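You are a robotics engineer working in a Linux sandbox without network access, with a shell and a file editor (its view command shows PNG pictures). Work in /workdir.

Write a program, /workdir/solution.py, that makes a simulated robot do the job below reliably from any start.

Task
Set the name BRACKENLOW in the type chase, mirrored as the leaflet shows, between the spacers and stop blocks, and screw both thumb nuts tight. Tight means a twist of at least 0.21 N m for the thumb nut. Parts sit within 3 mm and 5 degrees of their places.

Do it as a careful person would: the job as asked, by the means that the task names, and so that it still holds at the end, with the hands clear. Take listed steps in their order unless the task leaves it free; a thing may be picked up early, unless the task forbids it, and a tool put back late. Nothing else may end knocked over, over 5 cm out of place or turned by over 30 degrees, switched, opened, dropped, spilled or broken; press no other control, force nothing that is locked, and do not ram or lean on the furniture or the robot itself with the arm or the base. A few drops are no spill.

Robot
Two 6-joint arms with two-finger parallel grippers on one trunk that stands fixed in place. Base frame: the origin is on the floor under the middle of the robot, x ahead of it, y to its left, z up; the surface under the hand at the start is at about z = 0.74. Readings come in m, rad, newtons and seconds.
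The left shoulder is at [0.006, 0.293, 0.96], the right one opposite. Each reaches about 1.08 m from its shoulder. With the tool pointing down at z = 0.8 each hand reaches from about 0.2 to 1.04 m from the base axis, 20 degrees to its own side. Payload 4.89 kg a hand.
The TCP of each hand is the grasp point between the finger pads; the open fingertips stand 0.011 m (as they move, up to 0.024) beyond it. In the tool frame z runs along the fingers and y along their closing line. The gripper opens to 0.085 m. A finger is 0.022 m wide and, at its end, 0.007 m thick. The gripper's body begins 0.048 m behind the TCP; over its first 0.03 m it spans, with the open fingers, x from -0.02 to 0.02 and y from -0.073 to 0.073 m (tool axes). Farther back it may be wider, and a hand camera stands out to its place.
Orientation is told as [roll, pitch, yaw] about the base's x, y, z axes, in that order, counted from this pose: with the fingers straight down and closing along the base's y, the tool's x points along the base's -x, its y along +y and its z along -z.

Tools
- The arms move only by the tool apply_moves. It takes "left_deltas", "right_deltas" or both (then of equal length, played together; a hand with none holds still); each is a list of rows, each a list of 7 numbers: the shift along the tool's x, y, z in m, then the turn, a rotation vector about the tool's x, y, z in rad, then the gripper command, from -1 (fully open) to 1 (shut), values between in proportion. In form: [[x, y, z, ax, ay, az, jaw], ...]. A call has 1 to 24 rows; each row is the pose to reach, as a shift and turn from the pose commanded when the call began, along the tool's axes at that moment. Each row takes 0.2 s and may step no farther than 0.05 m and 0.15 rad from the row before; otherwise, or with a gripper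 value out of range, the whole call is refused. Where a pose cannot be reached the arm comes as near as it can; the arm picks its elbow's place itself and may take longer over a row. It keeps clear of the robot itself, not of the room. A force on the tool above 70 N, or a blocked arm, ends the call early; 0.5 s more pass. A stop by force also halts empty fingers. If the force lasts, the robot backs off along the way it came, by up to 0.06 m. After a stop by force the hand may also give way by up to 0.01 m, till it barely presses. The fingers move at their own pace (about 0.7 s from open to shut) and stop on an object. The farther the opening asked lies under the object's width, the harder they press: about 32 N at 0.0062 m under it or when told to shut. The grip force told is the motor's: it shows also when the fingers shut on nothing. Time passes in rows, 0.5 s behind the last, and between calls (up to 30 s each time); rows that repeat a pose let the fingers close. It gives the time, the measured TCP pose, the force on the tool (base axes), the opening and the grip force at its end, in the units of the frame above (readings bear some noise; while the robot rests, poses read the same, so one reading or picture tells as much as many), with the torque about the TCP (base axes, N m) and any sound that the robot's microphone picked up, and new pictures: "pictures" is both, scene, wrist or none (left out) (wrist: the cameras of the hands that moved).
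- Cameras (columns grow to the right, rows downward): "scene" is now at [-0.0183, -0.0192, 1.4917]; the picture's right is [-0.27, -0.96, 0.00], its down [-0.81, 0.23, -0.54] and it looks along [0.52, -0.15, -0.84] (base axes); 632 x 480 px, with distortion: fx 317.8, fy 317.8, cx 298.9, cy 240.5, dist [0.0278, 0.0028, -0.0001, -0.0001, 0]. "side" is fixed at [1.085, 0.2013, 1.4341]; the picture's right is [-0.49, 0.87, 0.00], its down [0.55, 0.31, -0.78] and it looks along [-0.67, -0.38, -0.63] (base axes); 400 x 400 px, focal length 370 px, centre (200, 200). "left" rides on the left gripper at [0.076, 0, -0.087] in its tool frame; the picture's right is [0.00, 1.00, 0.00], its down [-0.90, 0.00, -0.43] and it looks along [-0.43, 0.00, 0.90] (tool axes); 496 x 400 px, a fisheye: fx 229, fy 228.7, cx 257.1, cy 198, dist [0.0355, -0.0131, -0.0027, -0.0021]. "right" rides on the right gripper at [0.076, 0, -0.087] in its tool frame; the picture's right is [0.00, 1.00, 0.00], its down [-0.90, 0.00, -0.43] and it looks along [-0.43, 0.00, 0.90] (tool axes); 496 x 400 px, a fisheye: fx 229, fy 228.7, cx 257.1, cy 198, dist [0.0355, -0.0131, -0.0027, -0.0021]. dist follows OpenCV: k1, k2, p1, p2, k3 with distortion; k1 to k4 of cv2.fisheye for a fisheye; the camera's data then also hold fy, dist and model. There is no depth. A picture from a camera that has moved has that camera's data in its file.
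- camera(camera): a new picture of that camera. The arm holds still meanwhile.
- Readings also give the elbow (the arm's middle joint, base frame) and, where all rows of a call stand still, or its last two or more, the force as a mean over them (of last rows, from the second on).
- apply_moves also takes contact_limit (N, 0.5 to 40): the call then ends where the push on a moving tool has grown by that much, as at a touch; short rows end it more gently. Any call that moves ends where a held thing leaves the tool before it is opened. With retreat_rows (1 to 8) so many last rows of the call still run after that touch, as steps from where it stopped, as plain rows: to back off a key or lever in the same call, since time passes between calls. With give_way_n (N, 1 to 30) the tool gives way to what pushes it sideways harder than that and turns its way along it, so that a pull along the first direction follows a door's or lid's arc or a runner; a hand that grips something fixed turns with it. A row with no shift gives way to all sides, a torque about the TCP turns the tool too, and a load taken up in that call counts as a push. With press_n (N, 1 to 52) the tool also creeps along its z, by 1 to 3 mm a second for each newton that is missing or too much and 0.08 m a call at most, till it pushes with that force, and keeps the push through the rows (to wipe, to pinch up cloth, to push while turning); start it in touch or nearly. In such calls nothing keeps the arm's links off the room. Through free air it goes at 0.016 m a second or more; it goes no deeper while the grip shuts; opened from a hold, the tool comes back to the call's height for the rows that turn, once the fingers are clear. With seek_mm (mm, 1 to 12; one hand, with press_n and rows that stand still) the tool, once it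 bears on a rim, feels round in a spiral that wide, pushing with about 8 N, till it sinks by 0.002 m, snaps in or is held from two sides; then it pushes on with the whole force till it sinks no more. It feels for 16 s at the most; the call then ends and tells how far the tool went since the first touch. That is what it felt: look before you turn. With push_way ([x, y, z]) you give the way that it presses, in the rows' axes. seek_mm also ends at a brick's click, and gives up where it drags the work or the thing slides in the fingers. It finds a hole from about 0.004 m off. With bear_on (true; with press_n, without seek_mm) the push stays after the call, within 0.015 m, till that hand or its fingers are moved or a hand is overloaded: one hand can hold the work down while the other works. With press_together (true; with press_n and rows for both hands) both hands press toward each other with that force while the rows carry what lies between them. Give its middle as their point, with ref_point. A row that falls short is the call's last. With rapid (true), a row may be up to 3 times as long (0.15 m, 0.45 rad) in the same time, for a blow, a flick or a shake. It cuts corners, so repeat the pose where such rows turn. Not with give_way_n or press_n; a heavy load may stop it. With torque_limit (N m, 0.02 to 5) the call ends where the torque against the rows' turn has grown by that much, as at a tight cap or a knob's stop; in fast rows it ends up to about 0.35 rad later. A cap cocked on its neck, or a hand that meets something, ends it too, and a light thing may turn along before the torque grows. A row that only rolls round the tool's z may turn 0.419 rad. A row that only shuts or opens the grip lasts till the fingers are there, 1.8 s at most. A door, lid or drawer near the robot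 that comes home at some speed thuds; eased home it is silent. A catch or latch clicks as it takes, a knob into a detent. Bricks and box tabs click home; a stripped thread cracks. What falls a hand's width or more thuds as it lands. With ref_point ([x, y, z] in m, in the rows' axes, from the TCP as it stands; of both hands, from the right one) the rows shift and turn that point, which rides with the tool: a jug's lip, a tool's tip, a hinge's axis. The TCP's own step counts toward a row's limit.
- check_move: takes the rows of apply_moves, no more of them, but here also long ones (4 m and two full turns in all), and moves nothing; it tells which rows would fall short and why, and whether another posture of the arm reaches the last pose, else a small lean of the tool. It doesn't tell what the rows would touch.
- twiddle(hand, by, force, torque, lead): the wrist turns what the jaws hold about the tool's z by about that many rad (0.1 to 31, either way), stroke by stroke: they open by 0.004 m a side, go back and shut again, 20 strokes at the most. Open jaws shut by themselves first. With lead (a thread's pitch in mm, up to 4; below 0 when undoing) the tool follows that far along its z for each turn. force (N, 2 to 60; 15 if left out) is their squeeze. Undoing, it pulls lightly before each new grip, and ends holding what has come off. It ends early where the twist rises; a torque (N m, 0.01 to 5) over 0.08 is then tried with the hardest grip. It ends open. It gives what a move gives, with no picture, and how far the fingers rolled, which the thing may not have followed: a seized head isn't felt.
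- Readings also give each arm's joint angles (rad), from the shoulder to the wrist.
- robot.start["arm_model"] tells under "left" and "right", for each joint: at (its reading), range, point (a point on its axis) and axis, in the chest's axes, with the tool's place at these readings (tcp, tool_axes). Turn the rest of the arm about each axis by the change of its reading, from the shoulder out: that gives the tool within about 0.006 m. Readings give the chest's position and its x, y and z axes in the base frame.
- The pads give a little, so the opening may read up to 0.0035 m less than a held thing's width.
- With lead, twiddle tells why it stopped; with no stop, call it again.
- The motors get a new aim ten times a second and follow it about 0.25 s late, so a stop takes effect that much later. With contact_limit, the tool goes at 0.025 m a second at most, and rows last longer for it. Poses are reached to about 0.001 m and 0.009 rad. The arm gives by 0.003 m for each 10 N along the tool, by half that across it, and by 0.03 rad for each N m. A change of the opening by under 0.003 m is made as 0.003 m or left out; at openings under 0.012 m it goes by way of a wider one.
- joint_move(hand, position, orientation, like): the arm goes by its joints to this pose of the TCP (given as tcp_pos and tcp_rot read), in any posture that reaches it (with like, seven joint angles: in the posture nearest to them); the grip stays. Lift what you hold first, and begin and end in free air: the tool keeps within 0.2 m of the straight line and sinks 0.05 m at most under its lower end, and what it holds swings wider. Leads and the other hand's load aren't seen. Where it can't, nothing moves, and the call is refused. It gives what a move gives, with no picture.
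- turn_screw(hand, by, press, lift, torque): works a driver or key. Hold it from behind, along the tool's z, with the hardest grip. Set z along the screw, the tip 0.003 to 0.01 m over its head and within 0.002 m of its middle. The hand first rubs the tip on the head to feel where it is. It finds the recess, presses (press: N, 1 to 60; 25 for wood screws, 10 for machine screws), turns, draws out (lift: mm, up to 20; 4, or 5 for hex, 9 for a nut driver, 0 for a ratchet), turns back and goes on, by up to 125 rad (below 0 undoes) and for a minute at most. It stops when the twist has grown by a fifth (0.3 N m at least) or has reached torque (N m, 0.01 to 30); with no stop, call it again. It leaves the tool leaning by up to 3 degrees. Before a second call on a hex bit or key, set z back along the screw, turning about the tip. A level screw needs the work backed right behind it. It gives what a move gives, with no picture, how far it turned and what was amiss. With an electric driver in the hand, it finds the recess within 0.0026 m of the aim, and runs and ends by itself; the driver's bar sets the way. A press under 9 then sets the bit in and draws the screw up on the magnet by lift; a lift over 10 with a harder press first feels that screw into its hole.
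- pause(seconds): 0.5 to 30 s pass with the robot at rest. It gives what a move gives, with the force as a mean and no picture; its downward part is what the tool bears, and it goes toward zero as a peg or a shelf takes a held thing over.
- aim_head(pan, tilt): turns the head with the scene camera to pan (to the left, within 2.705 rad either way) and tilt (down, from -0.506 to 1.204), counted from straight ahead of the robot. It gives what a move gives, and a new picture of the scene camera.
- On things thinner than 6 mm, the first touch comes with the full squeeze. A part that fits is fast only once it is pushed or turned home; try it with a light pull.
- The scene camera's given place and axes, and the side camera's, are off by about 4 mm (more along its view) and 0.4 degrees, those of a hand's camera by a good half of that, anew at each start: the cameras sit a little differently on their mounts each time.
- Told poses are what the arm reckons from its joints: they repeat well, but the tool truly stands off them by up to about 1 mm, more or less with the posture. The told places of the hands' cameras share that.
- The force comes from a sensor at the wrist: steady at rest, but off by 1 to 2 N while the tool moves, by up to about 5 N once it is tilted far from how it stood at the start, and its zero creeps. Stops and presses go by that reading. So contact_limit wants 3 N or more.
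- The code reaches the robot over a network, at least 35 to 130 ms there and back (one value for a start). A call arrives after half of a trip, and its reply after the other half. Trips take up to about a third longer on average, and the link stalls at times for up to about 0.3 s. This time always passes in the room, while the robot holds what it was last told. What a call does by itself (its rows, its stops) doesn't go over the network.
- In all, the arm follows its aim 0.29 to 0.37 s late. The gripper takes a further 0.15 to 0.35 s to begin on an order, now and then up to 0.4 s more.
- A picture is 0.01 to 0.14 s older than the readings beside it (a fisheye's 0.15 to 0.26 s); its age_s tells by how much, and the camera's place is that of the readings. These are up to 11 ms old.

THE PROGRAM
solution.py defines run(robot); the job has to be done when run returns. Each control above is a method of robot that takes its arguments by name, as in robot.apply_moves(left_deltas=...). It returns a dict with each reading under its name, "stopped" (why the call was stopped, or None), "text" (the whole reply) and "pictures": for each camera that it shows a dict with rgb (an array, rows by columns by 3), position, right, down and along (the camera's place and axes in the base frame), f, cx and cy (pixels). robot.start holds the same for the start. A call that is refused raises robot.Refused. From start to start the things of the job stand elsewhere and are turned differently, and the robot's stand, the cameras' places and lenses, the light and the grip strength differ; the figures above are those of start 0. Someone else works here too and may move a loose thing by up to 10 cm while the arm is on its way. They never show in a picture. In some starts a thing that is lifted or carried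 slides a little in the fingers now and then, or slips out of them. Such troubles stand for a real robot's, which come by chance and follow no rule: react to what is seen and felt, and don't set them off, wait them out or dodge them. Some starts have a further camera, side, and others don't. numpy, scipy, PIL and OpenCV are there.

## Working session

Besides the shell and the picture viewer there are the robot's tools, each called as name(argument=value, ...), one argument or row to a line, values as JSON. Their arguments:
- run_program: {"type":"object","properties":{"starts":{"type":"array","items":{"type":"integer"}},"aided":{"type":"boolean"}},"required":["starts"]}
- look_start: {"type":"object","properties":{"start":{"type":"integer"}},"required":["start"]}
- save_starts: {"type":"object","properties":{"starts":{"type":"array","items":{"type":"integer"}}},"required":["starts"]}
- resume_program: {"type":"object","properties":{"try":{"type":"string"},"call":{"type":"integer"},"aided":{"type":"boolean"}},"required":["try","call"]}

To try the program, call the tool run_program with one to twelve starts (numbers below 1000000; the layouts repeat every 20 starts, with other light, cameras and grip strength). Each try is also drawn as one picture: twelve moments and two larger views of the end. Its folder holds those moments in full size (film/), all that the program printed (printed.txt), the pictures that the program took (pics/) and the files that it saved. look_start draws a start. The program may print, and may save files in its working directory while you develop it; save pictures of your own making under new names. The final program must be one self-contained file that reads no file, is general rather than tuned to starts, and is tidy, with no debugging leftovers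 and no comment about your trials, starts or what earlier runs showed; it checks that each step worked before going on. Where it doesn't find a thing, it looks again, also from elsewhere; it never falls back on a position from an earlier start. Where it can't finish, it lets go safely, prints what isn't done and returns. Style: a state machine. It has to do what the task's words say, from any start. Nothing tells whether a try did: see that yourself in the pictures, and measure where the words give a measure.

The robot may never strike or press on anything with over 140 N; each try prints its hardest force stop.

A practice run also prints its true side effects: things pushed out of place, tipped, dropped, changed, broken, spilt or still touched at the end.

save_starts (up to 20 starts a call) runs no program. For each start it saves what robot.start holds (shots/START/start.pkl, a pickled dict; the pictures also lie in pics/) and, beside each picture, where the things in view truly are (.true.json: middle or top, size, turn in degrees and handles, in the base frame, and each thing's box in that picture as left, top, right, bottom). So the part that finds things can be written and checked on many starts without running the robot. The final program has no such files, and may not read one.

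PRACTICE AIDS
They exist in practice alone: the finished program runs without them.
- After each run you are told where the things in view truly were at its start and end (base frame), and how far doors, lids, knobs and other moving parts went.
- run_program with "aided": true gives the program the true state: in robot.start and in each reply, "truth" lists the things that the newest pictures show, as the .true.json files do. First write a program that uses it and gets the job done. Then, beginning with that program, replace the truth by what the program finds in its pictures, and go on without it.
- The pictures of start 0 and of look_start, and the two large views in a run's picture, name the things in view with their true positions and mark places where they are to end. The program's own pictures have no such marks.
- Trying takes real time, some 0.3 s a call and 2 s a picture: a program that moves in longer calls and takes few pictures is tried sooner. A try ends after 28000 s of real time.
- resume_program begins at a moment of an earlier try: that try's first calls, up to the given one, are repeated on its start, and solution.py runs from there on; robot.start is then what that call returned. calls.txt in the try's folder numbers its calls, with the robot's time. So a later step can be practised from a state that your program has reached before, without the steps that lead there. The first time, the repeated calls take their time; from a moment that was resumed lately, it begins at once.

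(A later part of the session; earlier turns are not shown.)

```bash
cd /workdir && cat src/p6_job.py src/dev_log.py dev/inject_drop.py
```

```text
# ---------------------------------------------------------------- the job

SURVEY_HEIGHT = 103 * MM
CARRY_CLEARANCE, CARRY_STEP = 52 * MM, 0.02
# The right hand comes and goes above the leaflet, the left one below the resting right one.
TRAVEL_HEIGHTS = {"right": 0.36, "left": HOVER}
REST_PLACES = {"right": (0.48, -0.27, 0.62), "left": (0.5, 0.4, 0.3)}
TOLERANCE = 3 * MM
THREAD_LEAD, THREAD_TOP, NUT_SEAT = 1.25, 40 * MM, FLOOR + SIZES["block"][2]
NUT_TORQUE, PROOF_TORQUE = 0.3, 0.28
MOST_SETBACKS = 12


class Job:
    """The state machine: each state is a method that returns the next one."""

    def __init__(self, robot):
        self.robot = robot
        self.right, self.left = self.hands = [Hand(robot, "right"), Hand(robot, "left")]
        self.hand = self.left
        self.line = lay_out_line()
        self.steps = [self.line[0], self.line[-1], *self.line[1:-1],
                      Slot("nut", STUD_X), Slot("nut", -STUD_X)]
        self.mat = self.chase = self.lost_at = None
        self.slot = self.fitting = self.part = self.grasp = self.held = None
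        self.loose, self.strays = [], []
        self.row_in_doubt = False
        self.most_placed = self.setbacks = 0

    def run(self):
        state = self.locate_mat
        while state:
            try:
                state = state()
            except (Trouble, self.robot.Refused) as trouble:
                print(f"{state.__name__}: {trouble}")
                self.setbacks += 1
                state = None if state == self.finish else self.recover
            if state and self.setbacks > MOST_SETBACKS:
                state = self.finish
        undone = [slot.kind for slot in self.steps if slot.seat is None]
        print("Not in place: " + ", ".join(undone) if undone else "The name is set and locked.")

    # What is known of the scene.

    def placed(self):
        return [Part(slot.kind, self.chase @ slot.seat) for slot in self.steps
                if slot.seat is not None]

    def missing(self):
        """The kinds of which fewer parts are known than are still needed."""
        needed = Counter(slot.kind for slot in self.steps if slot.seat is None)
        return list(needed - Counter(part.kind for part in self.loose))

    def relief(self, but=None, strays=()):
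        obstacles = [(part.outline(), part.top) for part in self.loose + self.placed()
                     if part is not but]
        obstacles += [(spot[:2] + circle(18 * MM, 8), 32 * MM) for spot in strays]
        return Relief(self.mat, self.chase, obstacles)

    def read_views(self, views):
        """Finds the chase and the loose parts; those moved since work began become strays."""
        overview = Map(views, self.mat)
        chase = overview.find_chase()
        if chase is None:
            raise Trouble("the chase is not to be seen")
        self.chase, self.strays = chase, []
        untouched = self.part is None
        self.loose = [part for part in self.loose if not untouched and still_there(part, views)]
        for outline in [outline for outline, _ in chase_obstacles(chase)] + [
                part.outline() for part in self.loose]:
            overview.erase(outline)
        for spot in overview.spots():
            part = identify(views, spot) if untouched else None
            if part:
                overview.erase(part.outline())
                self.loose.append(part)
            else:
                self.strays.append(spot)
        debug('found', [(p.kind, p.position[:2].round(3).tolist()) for p in self.loose], 'strays', np.array(self.strays))

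    def follow_chase(self, view):
        """Refines the chase's pose from a close view."""
        chase, match = fit_chase([view], self.chase, 2.5 * MM)
        debug('chase', match, relative(self.chase, chase))
        here = [self.slot.x, 0, 0]
        if match < 0.4 or distance(transform(chase, here), transform(self.chase, here)) > 1.5 * MM:
            end = transform(self.chase, [np.copysign(CHASE_LENGTH / 2, self.slot.x), 0, 0])
            other = self.hand.look_down(end, self.hand.yaw, self.hand.aim[2, 3], CARRY_STEP)
            chase, match = fit_chase([view, other], self.chase, 5 * MM)
            debug('chase again', match, relative(self.chase, chase))
            if match < 0.45:
                raise Trouble("the chase is no longer where it was")
        self.chase = chase

    def confirm(self, slot, view):
        """Whether a view shows the slot's part in its place; if so, notes where it sits."""
        expected = self.chase @ slot.pose()
        seen = fit_part([view], slot.kind, expected, 3.2 * MM)
        debug('seat', seen.kind, seen.match, relative(expected, seen.pose))
        if not seen.fits or distance(seen.position, expected[:, 3]) > TOLERANCE:
            return False
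        slot.seat = slot.pose(None if slot.on_stud else relative(self.chase, seen.pose)[0, 3])
        return True

    def plan(self, part, hands):
        """Yields grasps that take a part to the slot, then those that set it aside."""
        relief = self.relief(but=part)
        goal = self.chase @ self.slot.pose(self.fitting.entry)
        options = [side_grasps(hand, part) for hand in hands]
        if part.kind == self.slot.kind and part.stands:
            if part.kind == "O" and part.pose[:3, 0] @ goal[:3, 0] < 0:
                part.pose = part.pose @ pose(yaw=np.pi)
            options[:0] = [direct_grasps(hand, part, goal, self.fitting) for hand in hands]
        for grasps in options:
            yield from roomy_grasps(grasps, relief)

    # The hands.

    def park(self, hand):
        hand.rise(TRAVEL_HEIGHTS[hand.side])
        hand.go(REST_PLACES[hand.side], 0.0, 0.0)

    def take_over(self, hand):
        """Brings a hand over the mat once the other one is out of the way."""
        if hand is not self.hand:
            self.park(self.hand)
            self.hand = hand
        middle = hand.within_reach(self.mat)
        if hand.aim[2, 3] > 0.15:
            hand.rise(TRAVEL_HEIGHTS[hand.side])
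            hand.go([*middle, TRAVEL_HEIGHTS[hand.side]], hand.heading(middle), 0.0)
            hand.go([*middle, HOVER])
        if hand is self.left and not hand.calibrated:
            self.calibrate_hand()

    def calibrate_hand(self, views=()):
        """Feels the mat and looks at the letters from several sides."""
        hand = self.hand
        hand.feel_mat(self.relief(strays=self.strays).free_spots([hand], self.mat)[0])
        letters = [part for part in self.loose + self.placed() if part.kind in NAME and part.upright]
        if len(letters) < 4:
            raise Trouble("too few letters are to be seen")
        middle = np.median([part.position[:2] for part in letters], 0)
        views = list(views)
        for turn, shift in ((-2.3, 0), (-0.8, -0.05), (-0.8, 0.05), (0.8, 0), (2.3, 0)):
            views.append(hand.look_down(middle + [shift, 0], hand.heading(middle) + turn))
        error = calibrate(hand, views, letters)
        debug('calibrated', hand.side, error, hand.mat_height, relative(CAMERA_MOUNT, hand.mount))
        if error > 0.4:
            raise Trouble(f"the {hand.side} camera's views do not agree")
        hand.calibrated = True

    def carried(self):
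        """The held part where the hand is aiming now."""
        return Part(self.part.kind, self.hand.aim @ self.held)

    def height_for(self, bottom):
        """The tool's height at which the held part's foot is at a given height."""
        return self.hand.aim[2, 3] + bottom - self.carried().bottom

    def tool_over_slot(self):
        """The tool's level place and yaw that put the held part over its entry."""
        hand, carried = self.hand, self.carried()
        goal = self.chase @ self.slot.pose(self.fitting.entry)
        count = 1 if carried.kind in NAME else 12 if carried.kind == "nut" else 2
        turns = yaw_of(goal) - yaw_of(carried.pose) + np.arange(count) * 2 * np.pi / count
        offset = hand.aim[:2, 3] - carried.position[:2]
        options = [(laid_out(pose(goal[:3, 3], turn), offset), hand.yaw + turn) for turn in turns]
        if self.fitting.finger_shift:
            wanted = goal[:2, 3] + self.fitting.finger_shift * self.chase[:2, 0]
            options = [min(options, key=lambda option: distance(option[0], wanted))]
        place, yaw = min(options, key=lambda option: strain(hand, *option))
        return place, hand.heading(place) + wrap(yaw - hand.heading(place))

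    def release(self):
        self.hand.grip(self.grasp.width + 8 * MM)
        self.hand.rise(HOVER)

    # The states that find things.

    def locate_mat(self):
        picture = self.robot.start["pictures"]["scene"]
        for pan in (-0.3, 0.0, -0.6, 0.4):
            self.mat = find_mat(picture)
            if self.mat is not None:
                for hand in self.hands:
                    hand.least_y = self.mat[1] - MAT_HALF[1] + 20 * MM
                return self.survey
            for hand in self.hands:
                self.park(hand)
            picture = self.robot.aim_head(pan=pan, tilt=1.0)["pictures"]["scene"]
        raise Trouble("the mat is not to be seen")

    def survey(self):
        """Looks over the whole mat, from slightly other places after each setback."""
        self.take_over(self.right)
        self.hand.grip(FULL_OPENING)
        middle = self.mat + 0.015 * direction(2.4 * self.setbacks + np.pi)
        xs = np.linspace(-0.17, 0.18, 4)
        spots = [(x, -0.07) for x in xs[::-1]] + [(x, 0.08) for x in xs]
        views = [self.hand.look_down(middle + spot, 0.0, SURVEY_HEIGHT) for spot in spots]
        if not self.hand.calibrated:
            self.read_views(views)
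            self.calibrate_hand(views)
        self.read_views(views)
        self.row_in_doubt = bool(self.placed())
        return self.choose

    def search(self):
        """Looks from all sides at each place where a missing part may lie, the nearest first."""
        spots = self.strays + [transform(self.chase, [x, 0, 0])
                               for x in np.linspace(-STUD_X, STUD_X, 6)]
        if self.lost_at is not None:
            spots = sorted(spots + [self.lost_at], key=lambda spot: distance(spot, self.lost_at))
        relief, found = self.relief(), []
        while spots and not any(part.match > 0.53 for part in found):
            spot = spots[0]
            spots = [other for other in spots if distance(other, spot) > 20 * MM]
            self.take_over(min(self.hands, key=lambda hand: distance(hand.within_reach(spot), spot)))
            self.hand.grip(FULL_OPENING)
            views = self.hand.look_round(spot)
            found += [Hunt(views, kind, relief).near(spot) for kind in self.missing()]
            debug('hunt', spot, found[-1].kind, found[-1].match, found[-1].pose)
        part = max(found, key=lambda part: part.match)
        if part.match < 0.46:
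            raise Trouble("not to be found: " + ", ".join(self.missing()))
        self.strays = [spot for spot in self.strays if distance(spot, part.position) > 25 * MM]
        for slot in self.steps:
            if slot.seat is None and slot.takes(part.kind, relative(self.chase, part.pose)):
                if slot.kind == "nut":
                    self.slot, self.part = slot, part
                    return self.regrip_nut
                slot.seat = slot.pose(relative(self.chase, part.pose)[0, 3])
                self.row_in_doubt = False
                return self.choose
        self.loose.append(part)
        return self.choose

    def inspect_row(self):
        """Looks along the chase for parts that have been knocked out of their places."""
        self.row_in_doubt = False
        self.hand.grip(FULL_OPENING)
        slots = [slot for slot in self.line[1:-1] if slot.seat is not None]
        views = []
        for slot in slots:
            spot = transform(self.chase, [slot.x, 0.07, 0])
            if not views or distance(views[-1].camera[:3, 3], spot) > 40 * MM:
                views.append(self.hand.look_down(spot - 0.025 * self.chase[:3, 0], yaw_of(self.chase)))
            if not self.confirm(slot, views[-1]):
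                self.slot, slot.seat = slot, None
                return self.check_seat
        return self.choose

    # The states that move parts.

    def choose(self):
        """Picks the next step, a part and a grasp; what has fallen is put right first."""
        if len(self.placed()) > self.most_placed:
            self.most_placed, self.setbacks = len(self.placed()), 0
        if self.missing():
            return self.search
        fallen = [part for part in self.loose if not part.stands]
        if self.row_in_doubt and not fallen:
            return self.inspect_row
        self.slot = next((slot for slot in self.steps if slot.seat is None), None)
        if self.slot is None:
            return self.finish
        self.fitting = plan_fitting(self.line, self.slot)
        goal = transform(self.chase, [self.slot.x, 0, 0])
        wanted = min(fallen or [part for part in self.loose if part.kind == self.slot.kind],
                     key=lambda part: distance(part.position, goal))
        neighbours = [part for part in self.loose if distance(part.position, wanted.position) < 0.05]
        for self.part in sorted(neighbours, key=lambda part: distance(part.position, wanted.position)):
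            self.grasp = next(self.plan(self.part, self.hands), None)
            if self.grasp:
                self.take_over(self.grasp.hand)
                return self.look_at_part if self.part.stands else self.plan_grasp
        raise Trouble(f"there is no room to take the {wanted.kind}")

    def look_at_part(self):
        """Makes sure that the part is still there and measures it from close by."""
        spot = self.part.position[:2] - 0.02 * direction(self.grasp.yaw)
        view = self.hand.look_down(spot, self.grasp.yaw)
        seen = fit_part([view], self.part.kind, self.part.pose, 3.2 * MM, 0.12)
        debug('look', seen.kind, seen.match, relative(self.part.pose, seen.pose))
        if not seen.fits:
            self.loose.remove(self.part)
            raise Trouble(f"the {seen.kind} is no longer where it was")
        self.part.pose = seen.pose
        return self.plan_grasp

    def plan_grasp(self):
        """Settles on the best grasp that the working arm really gets to."""
        for self.grasp in itertools.islice(self.plan(self.part, [self.hand]), 60):
            if self.hand.can_go(self.grasp.position, self.grasp.yaw, self.grasp.lean):
                return self.pick
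        self.setbacks += 1
        return self.choose

    def pick(self):
        hand, grasp, part = self.hand, self.grasp, self.part
        hand.go([*grasp.position[:2], max(HOVER, part.top + FINGERTIP + 15 * MM)], grasp.yaw)
        hand.grip(grasp.opening)
        if grasp.lean:
            hand.go(lean=grasp.lean)
        self.loose.remove(part)
        if not (hand.lower(part.top + FINGERTIP + 6 * MM, 5 * MM)
                and hand.lower(grasp.position[2], 2.5 * MM)):
            raise Trouble(f"the fingers met something on the way to the {part.kind}")
        hand.grip(0)
        debug('grip', hand.opening, grasp.width, hand.force, hand.position - grasp.position, grasp.direct, grasp.lean, grasp.rest_lean, grasp.cost)
        least = grasp.width - 3.5 * MM if part.stands else 8 * MM
        if not least < hand.opening < grasp.width + 2 * MM:
            hand.grip(grasp.opening)
            raise Trouble(f"the fingers did not close on the {part.kind}")
        self.held = squeezed(relative(hand.tool, part.pose))
        if part.bottom > 3 * MM and not hand.lower(hand.aim[2, 3] + 8 * MM, limit=10):
            hand.grip(grasp.opening)
            raise Trouble(f"the {part.kind} is stuck")
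        hand.rise(max(HOVER, self.height_for(CARRY_CLEARANCE)))
        return self.carry if grasp.direct else self.set_aside

    def set_aside(self):
        """Puts the held part down on a free spot, rolling it on the way if it has fallen over."""
        hand, lean = self.hand, self.grasp.rest_lean
        self.setbacks += 1
        hand.rise(self.height_for(CARRY_CLEARANCE))
        poses = resting_poses(self.grasp, self.part.kind, self.held,
                              self.relief(strays=self.strays), self.hands)
        position, yaw = next((rest for rest in itertools.islice(poses, 60)
                              if hand.can_go(*rest, lean)), (None, None))
        if position is None:
            self.grasp.rest_lean = self.grasp.lean
            raise Trouble(f"there is no room to put the {self.part.kind} down")
        hand.go([*position[:2], hand.aim[2, 3]], yaw, step=CARRY_STEP)
        hand.go(lean=lean)
        if not hand.lower(position[2] + 10 * MM, 5 * MM):
            self.strays.append(self.carried().position)
            raise Trouble("the free spot is taken")
        hand.lower(position[2] - 6 * MM)
        rested = squared_up(self.carried())
        debug('aside', position, yaw, lean, hand.position - position, hand.force, rested.pose)
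        self.release()
        self.lost_at = rested.position
        if self.part.stands:
            rested.pose[2, 3] = rested.half_height
            self.loose.append(rested)
        return self.choose

    def carry(self):
        """Takes the part to the chase and looks at it, the chase and the last part set."""
        hand = self.hand
        place, yaw = self.tool_over_slot()
        view = hand.look_down(place - 0.02 * direction(yaw), yaw, hand.aim[2, 3], CARRY_STEP)
        self.follow_chase(view)
        if not self.slot.on_stud:
            before = self.line[self.line.index(self.slot) - 1]
            seen = fit_part([view], before.kind, self.chase @ before.seat, 3.2 * MM)
            debug('before', seen.kind, seen.match, relative(self.chase @ before.seat, seen.pose))
            if not seen.fits or distance(seen.position, (self.chase @ before.seat)[:, 3]) > 2.2 * MM:
                raise Trouble(f"the {before.kind} is no longer where it was set")
        start = hand.tool @ self.held
        seen = fit_in_frame([view.of_load()], self.part.kind, start,
                            nudged(hand.tool, [*self.held[:3, 3], 0, 0, 0]),
                            [3 * MM, 0, 0, 0, 0, 0], [0.6 * MM, 0, 0, 0, 0, 0])
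        debug('held', seen.match, relative(start, seen.pose))
        if distance(seen.position, start[:, 3]) > 1.6 * MM and self.setbacks < MOST_SETBACKS / 2:
            print(f"carry: the {self.part.kind} has slid in the fingers")
            return self.set_aside
        return self.mount_nut if self.slot.kind == "nut" else self.insert

    def insert(self):
        """Lowers the part into the pocket, feeling for it if need be, and pushes it home."""
        hand, fitting = self.hand, self.fitting
        place, yaw = self.tool_over_slot()
        hand.go([*place, hand.aim[2, 3]], yaw, step=CARRY_STEP)
        depth = FLOOR + (SHOULDER_HEIGHT - fitting.tip_height if fitting.snug else 0.5 * MM)
        if not self.slot.on_stud:
            hand.lower(self.height_for(36 * MM), 4 * MM)
        for seeks_left in (2, 1, 0):
            if hand.lower(self.height_for(depth)) or self.carried().bottom < RIM - 3 * MM:
                break
            debug('stopped at', self.carried().bottom, hand.force, hand.torque)
            if not seeks_left or not (self.slot.on_stud or self.carried().bottom < RIM + 3 * MM):
                raise Trouble(f"the {self.part.kind} does not go into the chase")
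            hand.press(6, seek_mm=2)
            debug('seek', self.carried().bottom, relative(self.chase, self.carried().pose))
        debug('down', hand.force, relative(self.chase, self.carried().pose))
        for _ in range(5):
            left = fitting.home - relative(self.chase, hand.tool @ self.held)[0, 3]
            if fitting.home == fitting.entry or left < 0.55 * MM:
                break
            hand.adopt_measured_pose()
            hand.move(hand.position + left * self.chase[:3, 0], yaw, 0.0, 0.6 * MM, contact_limit=4)
            debug('pushed', fitting.home - relative(self.chase, hand.tool @ self.held)[0, 3], hand.force)
        self.release()
        return self.check_seat

    def check_seat(self):
        """Looks from the side, where a part that stands too high seems out of line."""
        spot = transform(self.chase, [self.slot.x, 0.08, 0])[:2] - 0.02 * direction(self.hand.yaw)
        view = self.hand.look_down(spot, self.hand.yaw)
        self.follow_chase(view)
        if not self.confirm(self.slot, view):
            raise Trouble(f"the {self.slot.kind} does not sit in its place")
        self.row_in_doubt |= self.slot is self.line[-2]
        return self.choose

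    # The states that screw the nuts on.

    def mount_nut(self):
        """Sets the nut on its stud."""
        hand = self.hand
        place, yaw = self.tool_over_slot()
        hand.go([*place, hand.aim[2, 3]], yaw + 1.0, step=CARRY_STEP)
        hand.lower(self.height_for(THREAD_TOP - 2 * MM))
        debug('nut down', self.carried().bottom, hand.force)
        if self.carried().bottom > THREAD_TOP + 2 * MM:
            hand.press(5, seek_mm=2)
            debug('seek', self.carried().bottom, relative(self.chase, self.carried().pose))
        return self.start_thread

    def regrip_nut(self):
        """Takes hold of a nut that was left on its stud."""
        hand, nut = self.hand, self.part
        spot = transform(self.chase, [self.slot.x, 0, 0])[:2]
        self.grasp = Grasp(hand, spot, hand.heading(spot) + 1.0, SIZES["nut"][0], 0, True)
        hand.go([*spot, HOVER], self.grasp.yaw, 0.0)
        hand.grip(40 * MM)
        if not hand.lower(nut.bottom + NUT_TIP_HEIGHT + FINGERTIP):
            raise Trouble("the fingers met something on the way to the nut")
        if nut.bottom < THREAD_TOP - 2.5 * MM:
            return self.tighten
        hand.grip(0)
        self.held = relative(hand.tool, pose([*hand.position[:2], nut.position[2]]))
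        return self.start_thread

    def start_thread(self):
        """Presses the nut down lightly and turns it till the thread takes."""
        hand = self.hand
        hand.play([nudged(hand.aim, [0, 0, 0, 0, 0, 0.2 * k]) for k in range(1, 16)], press_n=4)
        hand.adopt_measured_pose()
        self.part = self.carried()
        debug('turned', self.part.bottom, hand.force, hand.torque)
        if self.part.bottom > THREAD_TOP + 1.5 * MM:
            raise Trouble("the nut does not take the thread")
        return self.tighten

    def tighten(self):
        """Runs the nut down onto its block, then measures the twist that it bears."""
        hand = self.hand
        stud = transform(self.chase, [self.slot.x, 0, 0])[:2]
        bottom = min(self.part.bottom, THREAD_TOP)
        for _ in range(8):
            reply = hand.twiddle(25, torque=NUT_TORQUE, lead=THREAD_LEAD)
            bottom -= reply["fingers rolled"] / (2 * np.pi) * THREAD_LEAD * MM
            debug('twiddle', reply['stopped'], reply['fingers rolled'], bottom, relative(self.chase, hand.tool)[:3, 3], hand.lean)
            hand.go([*stud, NUT_SEAT + 6 * MM + FINGERTIP], lean=0.0, step=2 * MM)
            if "rose to the torque" not in reply["text"]:
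                continue
            if bottom > NUT_SEAT + 2.5 * MM:
                return self.unscrew
            tight = hand.twist(PROOF_TORQUE)
            hand.grip(40 * MM)
            if tight:
                hand.rise(HOVER)
                self.slot.seat = self.slot.pose()
                self.row_in_doubt = self.slot is self.steps[-1]
                return self.choose
        raise Trouble("the nut does not get tight")

    def unscrew(self):
        """Backs a nut that has jammed off its thread and leaves it on the stud to be restarted."""
        for _ in range(4):
            reply = self.hand.twiddle(-25, lead=-THREAD_LEAD)
            debug('unscrew', reply['text'].split('elbow')[-1], self.hand.opening, relative(self.chase, self.hand.tool))
            if self.hand.opening < SIZES["nut"][0]:
                break
        self.hand.grip(40 * MM)
        raise Trouble("the nut jammed before it was down")

    # The states that end a mishap or the job.

    def recover(self):
        """Gets clear, puts down what is held and looks at everything again."""
        hand = self.hand
        self.lost_at = hand.position.copy()
        if hand.holding:
            hand.rise(max(HOVER, self.height_for(CARRY_CLEARANCE)))
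            self.set_aside()
        else:
            hand.grip(min(max(hand.opening + 4 * MM, 20 * MM), FULL_OPENING))
            hand.rise(HOVER)
        return self.survey if self.mat is not None else self.locate_mat

    def finish(self):
        """Lets go of what is held once it touches down, and takes the hand away."""
        if self.hand.holding:
            self.hand.lower(self.height_for(-3 * MM))
            self.release()
        self.park(self.hand)


def run(robot):
    Job(robot).run()


import pickle as _pickle, time as _time
class _Rec:
    def __init__(s, robot):
        s._r = robot; s.start = robot.start; s.Refused = robot.Refused; s.log = [dict(name='start', kw={}, reply=robot.start)]
    def __getattr__(s, name):
        fn = getattr(s._r, name)
        def call(**kw):
            r = fn(**kw); s.log.append(dict(name=name, kw=kw, reply=r)); return r
        return call
_run = run
def run(robot):
    rec = _Rec(robot); _LOG.append(rec); t = _time.process_time()
    try: _run(rec)
    finally:
        print('cpu', round(_time.process_time() - t, 1))
        _pickle.dump(rec.log, open('log.pkl', 'wb'))
def debug(*a):
    out=[]
    for x in a:
        if isinstance(x,np.ndarray) and x.shape==(4,4):
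            out.append('['+' '.join(f'{v:.1f}' for v in x[:3,3]*1e3)+' | '+' '.join(f'{v:.0f}' for v in Rotation.from_matrix(x[:3,:3]).as_rotvec()*1e3)+']')
        elif isinstance(x,np.ndarray): out.append(str(np.round(x,4).tolist()))
        elif isinstance(x,float): out.append(f'{x:.4f}')
        else: out.append(str(x))
    _dbg.write(f"#{len(_LOG[0].log)-1} "+' '.join(out)+'\n'); _dbg.flush()
_dbg=open('debug.txt','w')
_LOG=[]
_print=print
def print(*a):
    _print(*a); debug('PRINT',*a)

# dev only: drops put in on purpose
_init = Job.__init__
def __init__(self, robot):
    _init(self, robot)
    self.rng = np.random.default_rng(int(abs(robot.start['pictures']['scene']['f']) * 1000) % 99991)
    self.armed = set(self.rng.choice(len(self.steps), 4, replace=False).tolist())
Job.__init__ = __init__
_carry = Job.carry
def carry(self):
    index = self.steps.index(self.slot)
    if index in self.armed:
        self.armed.discard(index); hand = self.hand
        place, yaw = self.tool_over_slot()
        goal = place + self.rng.uniform(0, 0.055) * direction(yaw)
        path = hand.path([*hand.within_reach(goal), hand.aim[2, 3]], yaw, 0.0, CARRY_STEP)[:23]
        share = self.rng.choice([0.6, 0.85, 1.0, 1.0])
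        hand.go(path[int(share * (len(path) - 1))][:3], path[int(share * (len(path) - 1))][3], step=CARRY_STEP)
        hand.grip(hand.opening + 6 * MM)
        where = relative(self.chase, hand.tool)[:2, 3]
        raise Trouble(f'INJECT drop {self.part.kind} at {np.round(where * 1000)}')
    return _carry(self)
carry.__name__ = 'carry'
Job.carry = carry
```

```bash
cd /workdir && cat src/p2_view.py src/p30_model.py src/p35_find.py
```

```text
# ---------------------------------------------------------------- pictures

MAT_COLOUR = np.array([80, 105, 87])


def balanced(picture):
    """The picture with its colours scaled so that the green mat looks as it should."""
    rgb = cv2.GaussianBlur(picture["rgb"].astype(np.float32), (0, 0), 0.6)
    red, green, blue = cv2.split(np.log(rgb + 3))
    on_mat = (green - (red + blue) / 2 > 0.13) & (np.abs(red - blue) < 0.7) & (green > 3.6)
    if on_mat.sum() < 1500:
        return rgb
    return rgb * (MAT_COLOUR / np.median(rgb[on_mat], 0)).astype(np.float32)


def greenness(rgb):
    """How far green stands out over red and blue, whatever the brightness."""
    return (rgb[..., 1] - np.maximum(rgb[..., 0], rgb[..., 2])) / (rgb[..., 1] + 12)


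def tint(rgb):
    """Red and blue against green; zero for grey."""
    return np.log(rgb[..., [0, 2]] + 20) - np.log(rgb[..., [1]] + 20)


def plane_grid(frame, half_x, half_y, cell):
    """Points of a frame's xy plane, with rows along y and columns along x."""
    xs = np.arange(-round(half_x / cell), round(half_x / cell) + 1) * cell
    ys = np.arange(-round(half_y / cell), round(half_y / cell) + 1) * cell
    x, y = np.meshgrid(xs, ys)
    return transform(frame, np.dstack([x, y, np.zeros_like(x)]))


def sample(image, pixels):
    pixels = pixels.astype(np.float32)
    return cv2.remap(image, pixels[..., 0], pixels[..., 1], cv2.INTER_LINEAR)


def find_mat(picture):
    """The middle of the green mat as the head camera sees it, or None."""
    cell = 4 * MM
    points = plane_grid(pose([0.55, 0, TABLE_HEIGHT]), 0.5, 0.8, cell)
    axes = np.array([picture["right"], picture["down"], picture["along"]])
    rays = (points - picture["position"]) @ axes.T
    flat = rays[..., :2] / np.maximum(rays[..., 2:], 0.05)
    k1, k2 = picture.get("dist", (0, 0))[:2]
    square = (flat ** 2).sum(-1, keepdims=True)
    pixels = flat * (1 + k1 * square + k2 * square ** 2) * picture["f"]
    rgb = cv2.blur(sample(balanced(picture), pixels + [picture["cx"], picture["cy"]]), (3, 3))
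    green = np.float32((greenness(rgb) > 0.08) & (rgb[..., 1] > 50))
    cover = cv2.blur(green, tuple(int(side) for side in 2 * MAT_HALF / cell),
                     borderType=cv2.BORDER_CONSTANT)
    if cover.max() < 0.4:
        return None
    return points[cover > cover.max() - 0.01].mean(0)[:2]


class View:
    """A hand camera's fisheye picture with the tool pose that it was taken from."""

    def __init__(self, picture, hand):
        self.hand, self.tool, self.opening = hand, hand.tool.copy(), hand.opening
        self.mat_height, self.last_row = hand.mat_height, -20 if hand.holding else 18
        self.focal = np.array([picture["f"], picture["fy"]])
        self.centre = np.array([picture["cx"], picture["cy"]])
        self.lens = picture["dist"]
        self.rgb = balanced(picture)
        self.gold = self.rgb[..., 0] - 0.7 * self.rgb[..., 2]
        self.colour = np.dstack([np.log(self.rgb + 20).mean(-1),
                                 1.6 * cv2.GaussianBlur(tint(self.rgb), (0, 0), 0.7)])

    @property
    def camera(self):
        """The camera's pose, by all that the hand has since learnt about itself."""
        camera = self.tool @ self.hand.mount
        camera[2, 3] += self.mat_height - self.hand.mat_height
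        return camera

    def project(self, points):
        camera = self.camera
        rays = (points - camera[:3, 3]) @ camera[:3, :3]
        radius = np.hypot(rays[..., 0], rays[..., 1]) + 1e-12
        angle = np.arctan2(radius, rays[..., 2])
        square = np.minimum(angle, 1.3) ** 2
        bent = angle * (1 + square * np.polyval(self.lens[::-1], square))
        return rays[..., :2] * (bent / radius)[..., None] * self.focal + self.centre

    def shows(self, pixels):
        """Which pixels lie in the picture and clear of the gripper."""
        across, down = np.moveaxis(pixels - self.centre, -1, 0)
        inside = (pixels[..., 1] > 2) & (np.hypot(across, down) < 1.03 * self.focal[0])
        between = (np.abs(across) < self.focal[0] * self.opening / 0.25 + 2) & (down < 120)
        return inside & ((down < self.last_row) | between & (self.last_row > 0))

    def of_load(self):
        """The same view with the held part left in."""
        view = copy.copy(self)
        view.last_row = 18
        return view

    def flat(self, image, points):
        """The image at a grid of points, and which of them can be seen."""
        pixels = self.project(points)
        return sample(image, pixels), self.shows(pixels)


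# ---------------------------------------------------------------- models

class Glyph:
    """The bright face of a letter, to be correlated with pictures."""

    REACH, TURNS = 16, 48

    def __init__(self, letter):
        self.image = np.zeros((161, 161), np.float32)
        rings = [np.array([point.split(",") for point in ring.split()], float)
                 for ring in GLYPHS[letter].split("/")]
        cv2.fillPoly(self.image, [np.int32((ring / 2.5 + 80) * 16) for ring in rings], 1, shift=4)
        self.image = cv2.GaussianBlur(self.image, (0, 0), 2)
        self.half = SIZES[letter] / 2 - [0.5 * MM, 0.5 * MM, 0]
        self.points = plane_grid(pose([0, 0, self.half[2]]), *self.half[:2], MM).reshape(-1, 3)
        self.values = self.ink(self.points[None])[0]

    def ink(self, points):
        return sample(self.image, points[..., :2] / (0.25 * MM) + 80)

    def templates(self):
        """For each turn, the normalised glyph and its extent on a millimetre grid."""
        for turn in np.arange(self.TURNS) * 2 * np.pi / self.TURNS:
            points = plane_grid(pose(yaw=-turn), self.REACH * MM, self.REACH * MM, MM)
            extent = (np.abs(points[..., :2]) <= self.half[:2]).all(-1)
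            ink = extent * (self.ink(points) - self.ink(points)[extent].mean())
            yield ink.ravel() / np.linalg.norm(ink), extent.ravel()

    def score(self, view, poses):
        gold, seen = view.flat(view.gold, transform(poses, self.points))
        count = seen.sum(-1, keepdims=True) + 1e-6
        gold, ink = (seen * (values - (seen * values).sum(-1, keepdims=True) / count)
                     for values in (gold, self.values))
        spread = np.sqrt(((gold ** 2).sum(-1) + 9 * count[:, 0]) * (ink ** 2).sum(-1))
        return (gold * ink).sum(-1) / (spread + 1e-6) * np.minimum(2 * seen.mean(-1), 1)


class Solid:
    """The edges of a body, to be matched with colour steps in pictures."""

    def __init__(self, edges, spacing):
        rows = []
        for start, end, face, other_face in edges:
            length = np.linalg.norm(end - start)
            count = max(round(length / spacing), 1)
            rows += [(start + (end - start) * (k + 0.5) / count, (end - start) / length,
                      face, other_face) for k in range(count)]
        self.points, self.directions, *self.faces = map(np.array, zip(*rows))

    def contrasts(self, view, poses, width=1.2):
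        """The colour step across each edge point, and how much each one counts."""
        points = transform(poses, self.points)
        pixels = view.project(points)
        along = view.project(transform(poses, self.points + MM * self.directions)) - pixels
        across = along[..., ::-1] * [-width, width]
        across /= np.linalg.norm(along, axis=-1, keepdims=True) + 1e-9
        step = sample(view.colour, pixels + across) - sample(view.colour, pixels - across)
        step = np.linalg.norm(step, axis=-1)
        sight = relative(poses, view.camera)[:, None, :3, 3] - self.points
        facing = sum(((sight * face).sum(-1) > 0).astype(int) for face in self.faces)
        heights = points[..., 2]
        sunk = (heights < RIM) & (heights.min(-1, keepdims=True) > FLOOR / 2)
        return step / (step + 0.25), np.array([0, 1, 0.5])[facing] * (view.shows(pixels) & ~sunk)

    def score(self, view, poses):
        contrast, weight = self.contrasts(view, poses)
        return (contrast * weight).sum(-1) / np.maximum(weight.sum(-1), 12)


def rim_edges(corners, height, up):
    """The level edges where the wall round anticlockwise corners meets a face."""
    corners = np.c_[corners, np.full(len(corners), height)]
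    for start, end in zip(corners, np.roll(corners, -1, 0)):
        yield start, end, np.cross(end - start, [0, 0, 1]), np.array([0, 0, up])


def part_edges(kind):
    length, depth, height = SIZES[kind]
    rings = [(HOLE_RADII[kind], up) for up in (1, -1) if kind in HOLE_RADII]
    if kind == "nut":
        rings.append((HUB_RADIUS, -1))
        yield from rim_edges(circle(length / 2, 32), height / 2, 1)
        yield from rim_edges(circle(length / 2, 32), HUB_HEIGHT - height / 2, -1)
    else:
        for up in (1, -1):
            yield from rim_edges(rectangle(length, depth), up * height / 2, up)
        for x, y in rectangle(length, depth):
            yield (np.array([x, y, -height / 2]), np.array([x, y, height / 2]),
                   np.array([x, 0, 0]), np.array([0, y, 0]))
    for radius, up in rings:
        for start, end, _, face in rim_edges(circle(radius, 12), up * height / 2, up):
            yield start, end, face, np.zeros(3)


GLYPH_MODELS = {letter: Glyph(letter) for letter in NAME}
SOLIDS = {kind: Solid(part_edges(kind), 2.5 * MM) for kind in SIZES}
SOLIDS["chase"] = Solid([*rim_edges(rectangle(CHASE_LENGTH, CHASE_WIDTH), RIM, 1),
                         *rim_edges(rectangle(CHASE_LENGTH, CHASE_WIDTH), 0, -1)], 4 * MM)
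INKS, EXTENTS = (np.array(column, np.float32).T for column in zip(
    *(template for glyph in GLYPH_MODELS.values() for template in glyph.templates())))


def read_letter(view, top, reach=7):
    """The letter whose face is seen near a point: its name, pose and likeness."""
    side = 2 * Glyph.REACH + 1
    half = (Glyph.REACH + reach) * MM
    patch, _ = view.flat(view.gold, plane_grid(pose(top), half, half, MM))
    windows = np.lib.stride_tricks.sliding_window_view(patch, (side, side)).reshape(-1, side ** 2)
    counts = EXTENTS.sum(0)
    spread = windows ** 2 @ EXTENTS - (windows @ EXTENTS) ** 2 / counts + 9 * counts
    likeness = (windows @ INKS / np.sqrt(spread)).reshape(2 * reach + 1, 2 * reach + 1, len(NAME), -1)
    row, column, index, turn = np.unravel_index(likeness.argmax(), likeness.shape)
    centre = top + np.array([(column - reach) * MM, (row - reach) * MM, -TYPE_HEIGHT / 2])
    return NAME[index], pose(centre, turn * 2 * np.pi / Glyph.TURNS), float(likeness.max())


# ---------------------------------------------------------------- finding things

@dataclass(eq=False)
class Part:
    """A loose part; its pose is that of the middle of its body."""

    kind: str
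    pose: np.ndarray
    match: float = 0.0

    @property
    def position(self):
        return self.pose[:3, 3]

    @property
    def fits(self):
        return self.match > (0.78 if self.kind in NAME else 0.44)

    @property
    def upright(self):
        return self.pose[2, 2] > 0.99

    @property
    def stands(self):
        """Whether it stands upright on the bare mat."""
        return self.upright and self.bottom < 3 * MM

    @property
    def half_height(self):
        return self.extent([0, 0, 1]) / 2

    @property
    def bottom(self):
        return self.position[2] - self.half_height

    @property
    def top(self):
        return self.position[2] + self.half_height

    def extent(self, way):
        """Its size measured along a direction."""
        shares = np.abs(way @ self.pose[:3, :3])
        if self.kind == "nut":
            shares = np.array([np.hypot(*shares[:2]), 0, shares[2]])
        return float(shares @ SIZES[self.kind])

    def outline(self):
        """Its shadow on the mat."""
        if self.kind == "nut" and self.upright:
            return self.position[:2] + circle(SIZES["nut"][0] / 2, 12)
        corners = np.array(list(itertools.product((-0.5, 0.5), repeat=3))) * SIZES[self.kind]
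        return cv2.convexHull(np.float32(transform(self.pose, corners)[:, :2]))[:, 0]


def chase_obstacles(chase):
    """The outline and height of the chase's body, shaft, handle and studs."""
    pieces = [(rectangle(CHASE_LENGTH, CHASE_WIDTH), RIM),
              (rectangle(SHAFT_WIDTH, SHAFT_LENGTH) + [0, SHAFT_Y], RIM),
              (rectangle(HANDLE_WIDTH, HANDLE_LENGTH) + [0, HANDLE_Y], HANDLE_WIDTH)]
    pieces += [(circle(4 * MM, 8) + [x, 0], STUD_TOP) for x in (STUD_X, -STUD_X)]
    return [(laid_out(chase, outline), top) for outline, top in pieces]


def best_views(views, point, count):
    """The views that show a point most nearly from above."""
    around = point + np.c_[circle(15 * MM, 4), np.zeros(4)]
    showing = [view for view in views if view.shows(view.project(around)).all()]
    return sorted(showing, key=lambda view: distance(view.camera[:3, 3], point))[:count]


def fit_in_frame(views, kind, start, frame, spans, steps):
    """The part that best fits the views, searched from a start along a frame's axes."""
    attitude = relative(frame, start)
    models = [(GLYPH_MODELS[kind], 1), (SOLIDS[kind], 0.5)] if kind in NAME else [(SOLIDS[kind], 1)]

    def score(frames, models=models):
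        return sum(weight * model.score(view, frames @ attitude)
                   for view in views for model, weight in models) / len(views)

    frame, _ = best_pose(score, frame, spans, steps)
    return Part(kind, frame @ attitude, float(score(frame[None], models[:1])[0]))


def fit_part(views, kind, start, reach=2 * MM, turn=0.1):
    """The part that best fits the views near a pose, shifted and turned on the level."""
    frame = pose(start[:3, 3], yaw_of(start[:3, [np.abs(start[2, :2]).argmin()]]))
    stride = max(0.8 * MM, reach / 4)
    twist = 0 if kind == "nut" else max(0.06, turn / 10)
    return fit_in_frame(views, kind, start, frame, [reach, reach, 0, 0, 0, turn],
                        [stride, stride, 0, 0, 0, twist])


class Map:
    """Several views blended into one picture from straight above."""

    CELL, HEIGHT = 1.5 * MM, 20 * MM

    def __init__(self, views, mat):
        self.views, self.frame = views, pose([*mat, self.HEIGHT])
        self.points = plane_grid(self.frame, *(MAT_HALF + 0.06), self.CELL)
        total, weights = np.zeros(self.points.shape), np.zeros(self.points.shape[:2])
        for view in views:
            rgb, seen = view.flat(view.rgb, self.points)
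            sight = view.camera[:3, 3] - self.points
            weight = seen * (sight[..., 2] / np.linalg.norm(sight, axis=-1)) ** 16
            total += weight[..., None] * rgb
            weights += weight
        self.rgb = np.float32(total / (weights[..., None] + 1e-12))
        self.seen = weights > 1e-3
        green = greenness(cv2.blur(self.rgb, (2, 2))) > 0.08
        mat = cv2.morphologyEx(np.uint8(green), cv2.MORPH_CLOSE, np.ones((51, 51)))
        border = (cv2.dilate(mat, np.ones((15, 15))) > mat) & self.seen
        table = np.median(tint(self.rgb)[border], 0) if border.any() else np.inf
        on_table = (np.linalg.norm(tint(self.rgb) - table, axis=-1) < 0.08) & (mat == 0)
        self.things = np.float32(~(self.seen & (green | on_table)))
        self.things = cv2.morphologyEx(self.things, cv2.MORPH_OPEN, np.ones((3, 3)))

    def cells(self, points):
        return (points[..., :2] - self.points[0, 0, :2]) / self.CELL

    def erase(self, outline):
        cells = np.int32(np.round(self.cells(outline)))
        cv2.fillConvexPoly(self.things, cells, 0)
        cv2.polylines(self.things, [cells], True, 0, 3)

    def find_chase(self):
        """The chase's pose, found by its long body and its red handle; or None."""
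        body = plane_grid(pose(), 0.15, 0.02, 0.01).reshape(-1, 3)[::2]
        around = Solid(rim_edges(rectangle(CHASE_LENGTH + 0.02, CHASE_WIDTH + 0.02), 0, 1), 0.015)
        handle = plane_grid(pose([0, HANDLE_Y, 0]), 0.008, 0.024, 0.008).reshape(-1, 3)
        things = cv2.GaussianBlur(self.things, (0, 0), 3)
        red = cv2.GaussianBlur(np.float32(tint(self.rgb)[..., 0] > 0.25), (0, 0), 3)

        def score(poses):
            filled, crowded, reddish = (
                sample(image, self.cells(transform(poses, points))).mean(-1)
                for image, points in ((things, body), (things, around.points), (red, handle)))
            return filled - crowded + reddish

        spans = self.points[-1, -1] - self.frame[:3, 3] - 0.05
        rough, match = best_pose(score, self.frame, [*spans[:2], 0, 0, 0, np.pi],
                                 [0.012, 0.012, 0, 0, 0, 0.1])
        debug('rough', match, rough)
        if match < 1.15:
            return None
        return fit_chase(self.views, pose([*rough[:2, 3], 0], yaw_of(rough)), 4 * MM)[0]

    def spots(self):
        """Yields the places of small things that are not erased yet, the clearest first."""
        around = cv2.blur(self.things, (45, 45))
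        for _ in range(30):
            clearness = cv2.GaussianBlur(self.things, (0, 0), 4) * (around < 0.5) - around
            if clearness.max() < 0.2:
                return
            spot = self.points[np.unravel_index(clearness.argmax(), clearness.shape)]
            self.erase(spot[:2] + circle(7 * MM, 8))
            yield spot


def fit_chase(views, start, reach):
    """The chase's pose that best fits the views near a start, and how well it does."""
    ends = transform(start, [[side * CHASE_LENGTH / 2, 0, RIM] for side in (1, -1)])
    lengthwise = any(distance(view.camera[:3, 3], end) < 0.1
                     for end in ends for view in best_views(views, end, 1))

    def score(poses):
        found = [SOLIDS["chase"].contrasts(view, poses) for view in views]
        return sum((contrast * weight).sum(-1) for contrast, weight in found) / sum(
            weight.sum(-1) + 1 for _, weight in found)

    return best_pose(score, start, [reach * lengthwise, reach, 0, 0, 0, reach / 0.2],
                     [MM * lengthwise, 0.75 * MM, 0, 0, 0, 0.005])


def looks_right(part, views):
    """Whether a fitted part matches well and its upper face has the colour of its kind."""
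    up = np.abs(part.pose[2, :3]).argmax()
    face = np.insert(np.r_[circle(0.28, 12), circle(0.36, 12)], up,
                     np.sign(part.pose[2, up]) / 2, axis=1)
    points = transform(part.pose, face * SIZES[part.kind])[None]
    colours = np.array([view.flat(view.colour, points)[0][0] for view in views])
    usual = np.median(colours, 1)
    even = np.linalg.norm(colours - usual[:, None], axis=-1).mean() < 0.2
    light = usual[:, 0].mean() - np.log(MAT_COLOUR.mean() + 20)
    shade = light < 0.45 if part.kind == "block" else light > -0.4
    return part.fits and even and shade and np.abs(usual[:, 1:]).max() < 0.22


def identify(views, point):
    """The part that stands upright on the mat at a point, or None."""
    views = best_views(views, point, 2)
    if not views:
        return None
    letter, start, _ = read_letter(views[0], np.array([*point[:2], TYPE_HEIGHT]))
    part = fit_part(views[:1], letter, start, 1.6 * MM, 0.3)
    if part.fits:
        return part
    for kind in ("block", "nut", "spacer"):
        part = fit_part(views, kind, pose([*point[:2], SIZES[kind][2] / 2]), 6 * MM, np.pi / 2)
        if looks_right(part, views):
            return part
    return None


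def still_there(part, views):
    """Whether a part that stood on the mat is seen standing in the same place."""
    views = best_views(views, part.position, 1)
    if not (views and part.stands):
        return False
    seen = fit_part(views, part.kind, part.pose)
    debug('still', seen.kind, seen.match, relative(part.pose, seen.pose))
    return seen.fits and distance(seen.position, part.position) < 2.5 * MM


def calibrate(hand, views, letters):
    """Corrects the camera's mount till all views agree on the letters; gives the error left."""
    tops = np.array([transform(part.pose, [0, 0, TYPE_HEIGHT / 2]) for part in letters])
    sightings = []
    for view, (index, letter) in itertools.product(views, enumerate(letters)):
        if best_views([view], tops[index], 1) and distance(view.camera[:3, 3], tops[index]) < 0.13:
            name, start, _ = read_letter(view, tops[index], 13)
            seen = fit_part([view], name, start, MM, 0.06)
            if name == letter.kind and seen.match > 0.85:
                top = transform(seen.pose, [0, 0, TYPE_HEIGHT / 2])
                sightings.append((view, index, view.project(top)))
    if len(sightings) < 2 * len(views):
        return np.inf
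    mount = hand.mount

    def errors(unknowns):
        hand.mount = nudged(mount, unknowns[:6] * MM)
        places = tops + np.c_[unknowns[6:].reshape(-1, 2) * MM, np.zeros(len(tops))]
        pixels = [view.project(places[index]) - pixel for view, index, pixel in sightings]
        return np.r_[np.ravel(pixels), 0.04 * unknowns[:3], 0.02 * unknowns[3:]]

    result = least_squares(errors, np.zeros(6 + 2 * len(tops)), loss="soft_l1", f_scale=0.3)
    return float(np.median(np.abs(errors(result.x)[:2 * len(sightings)])))
```

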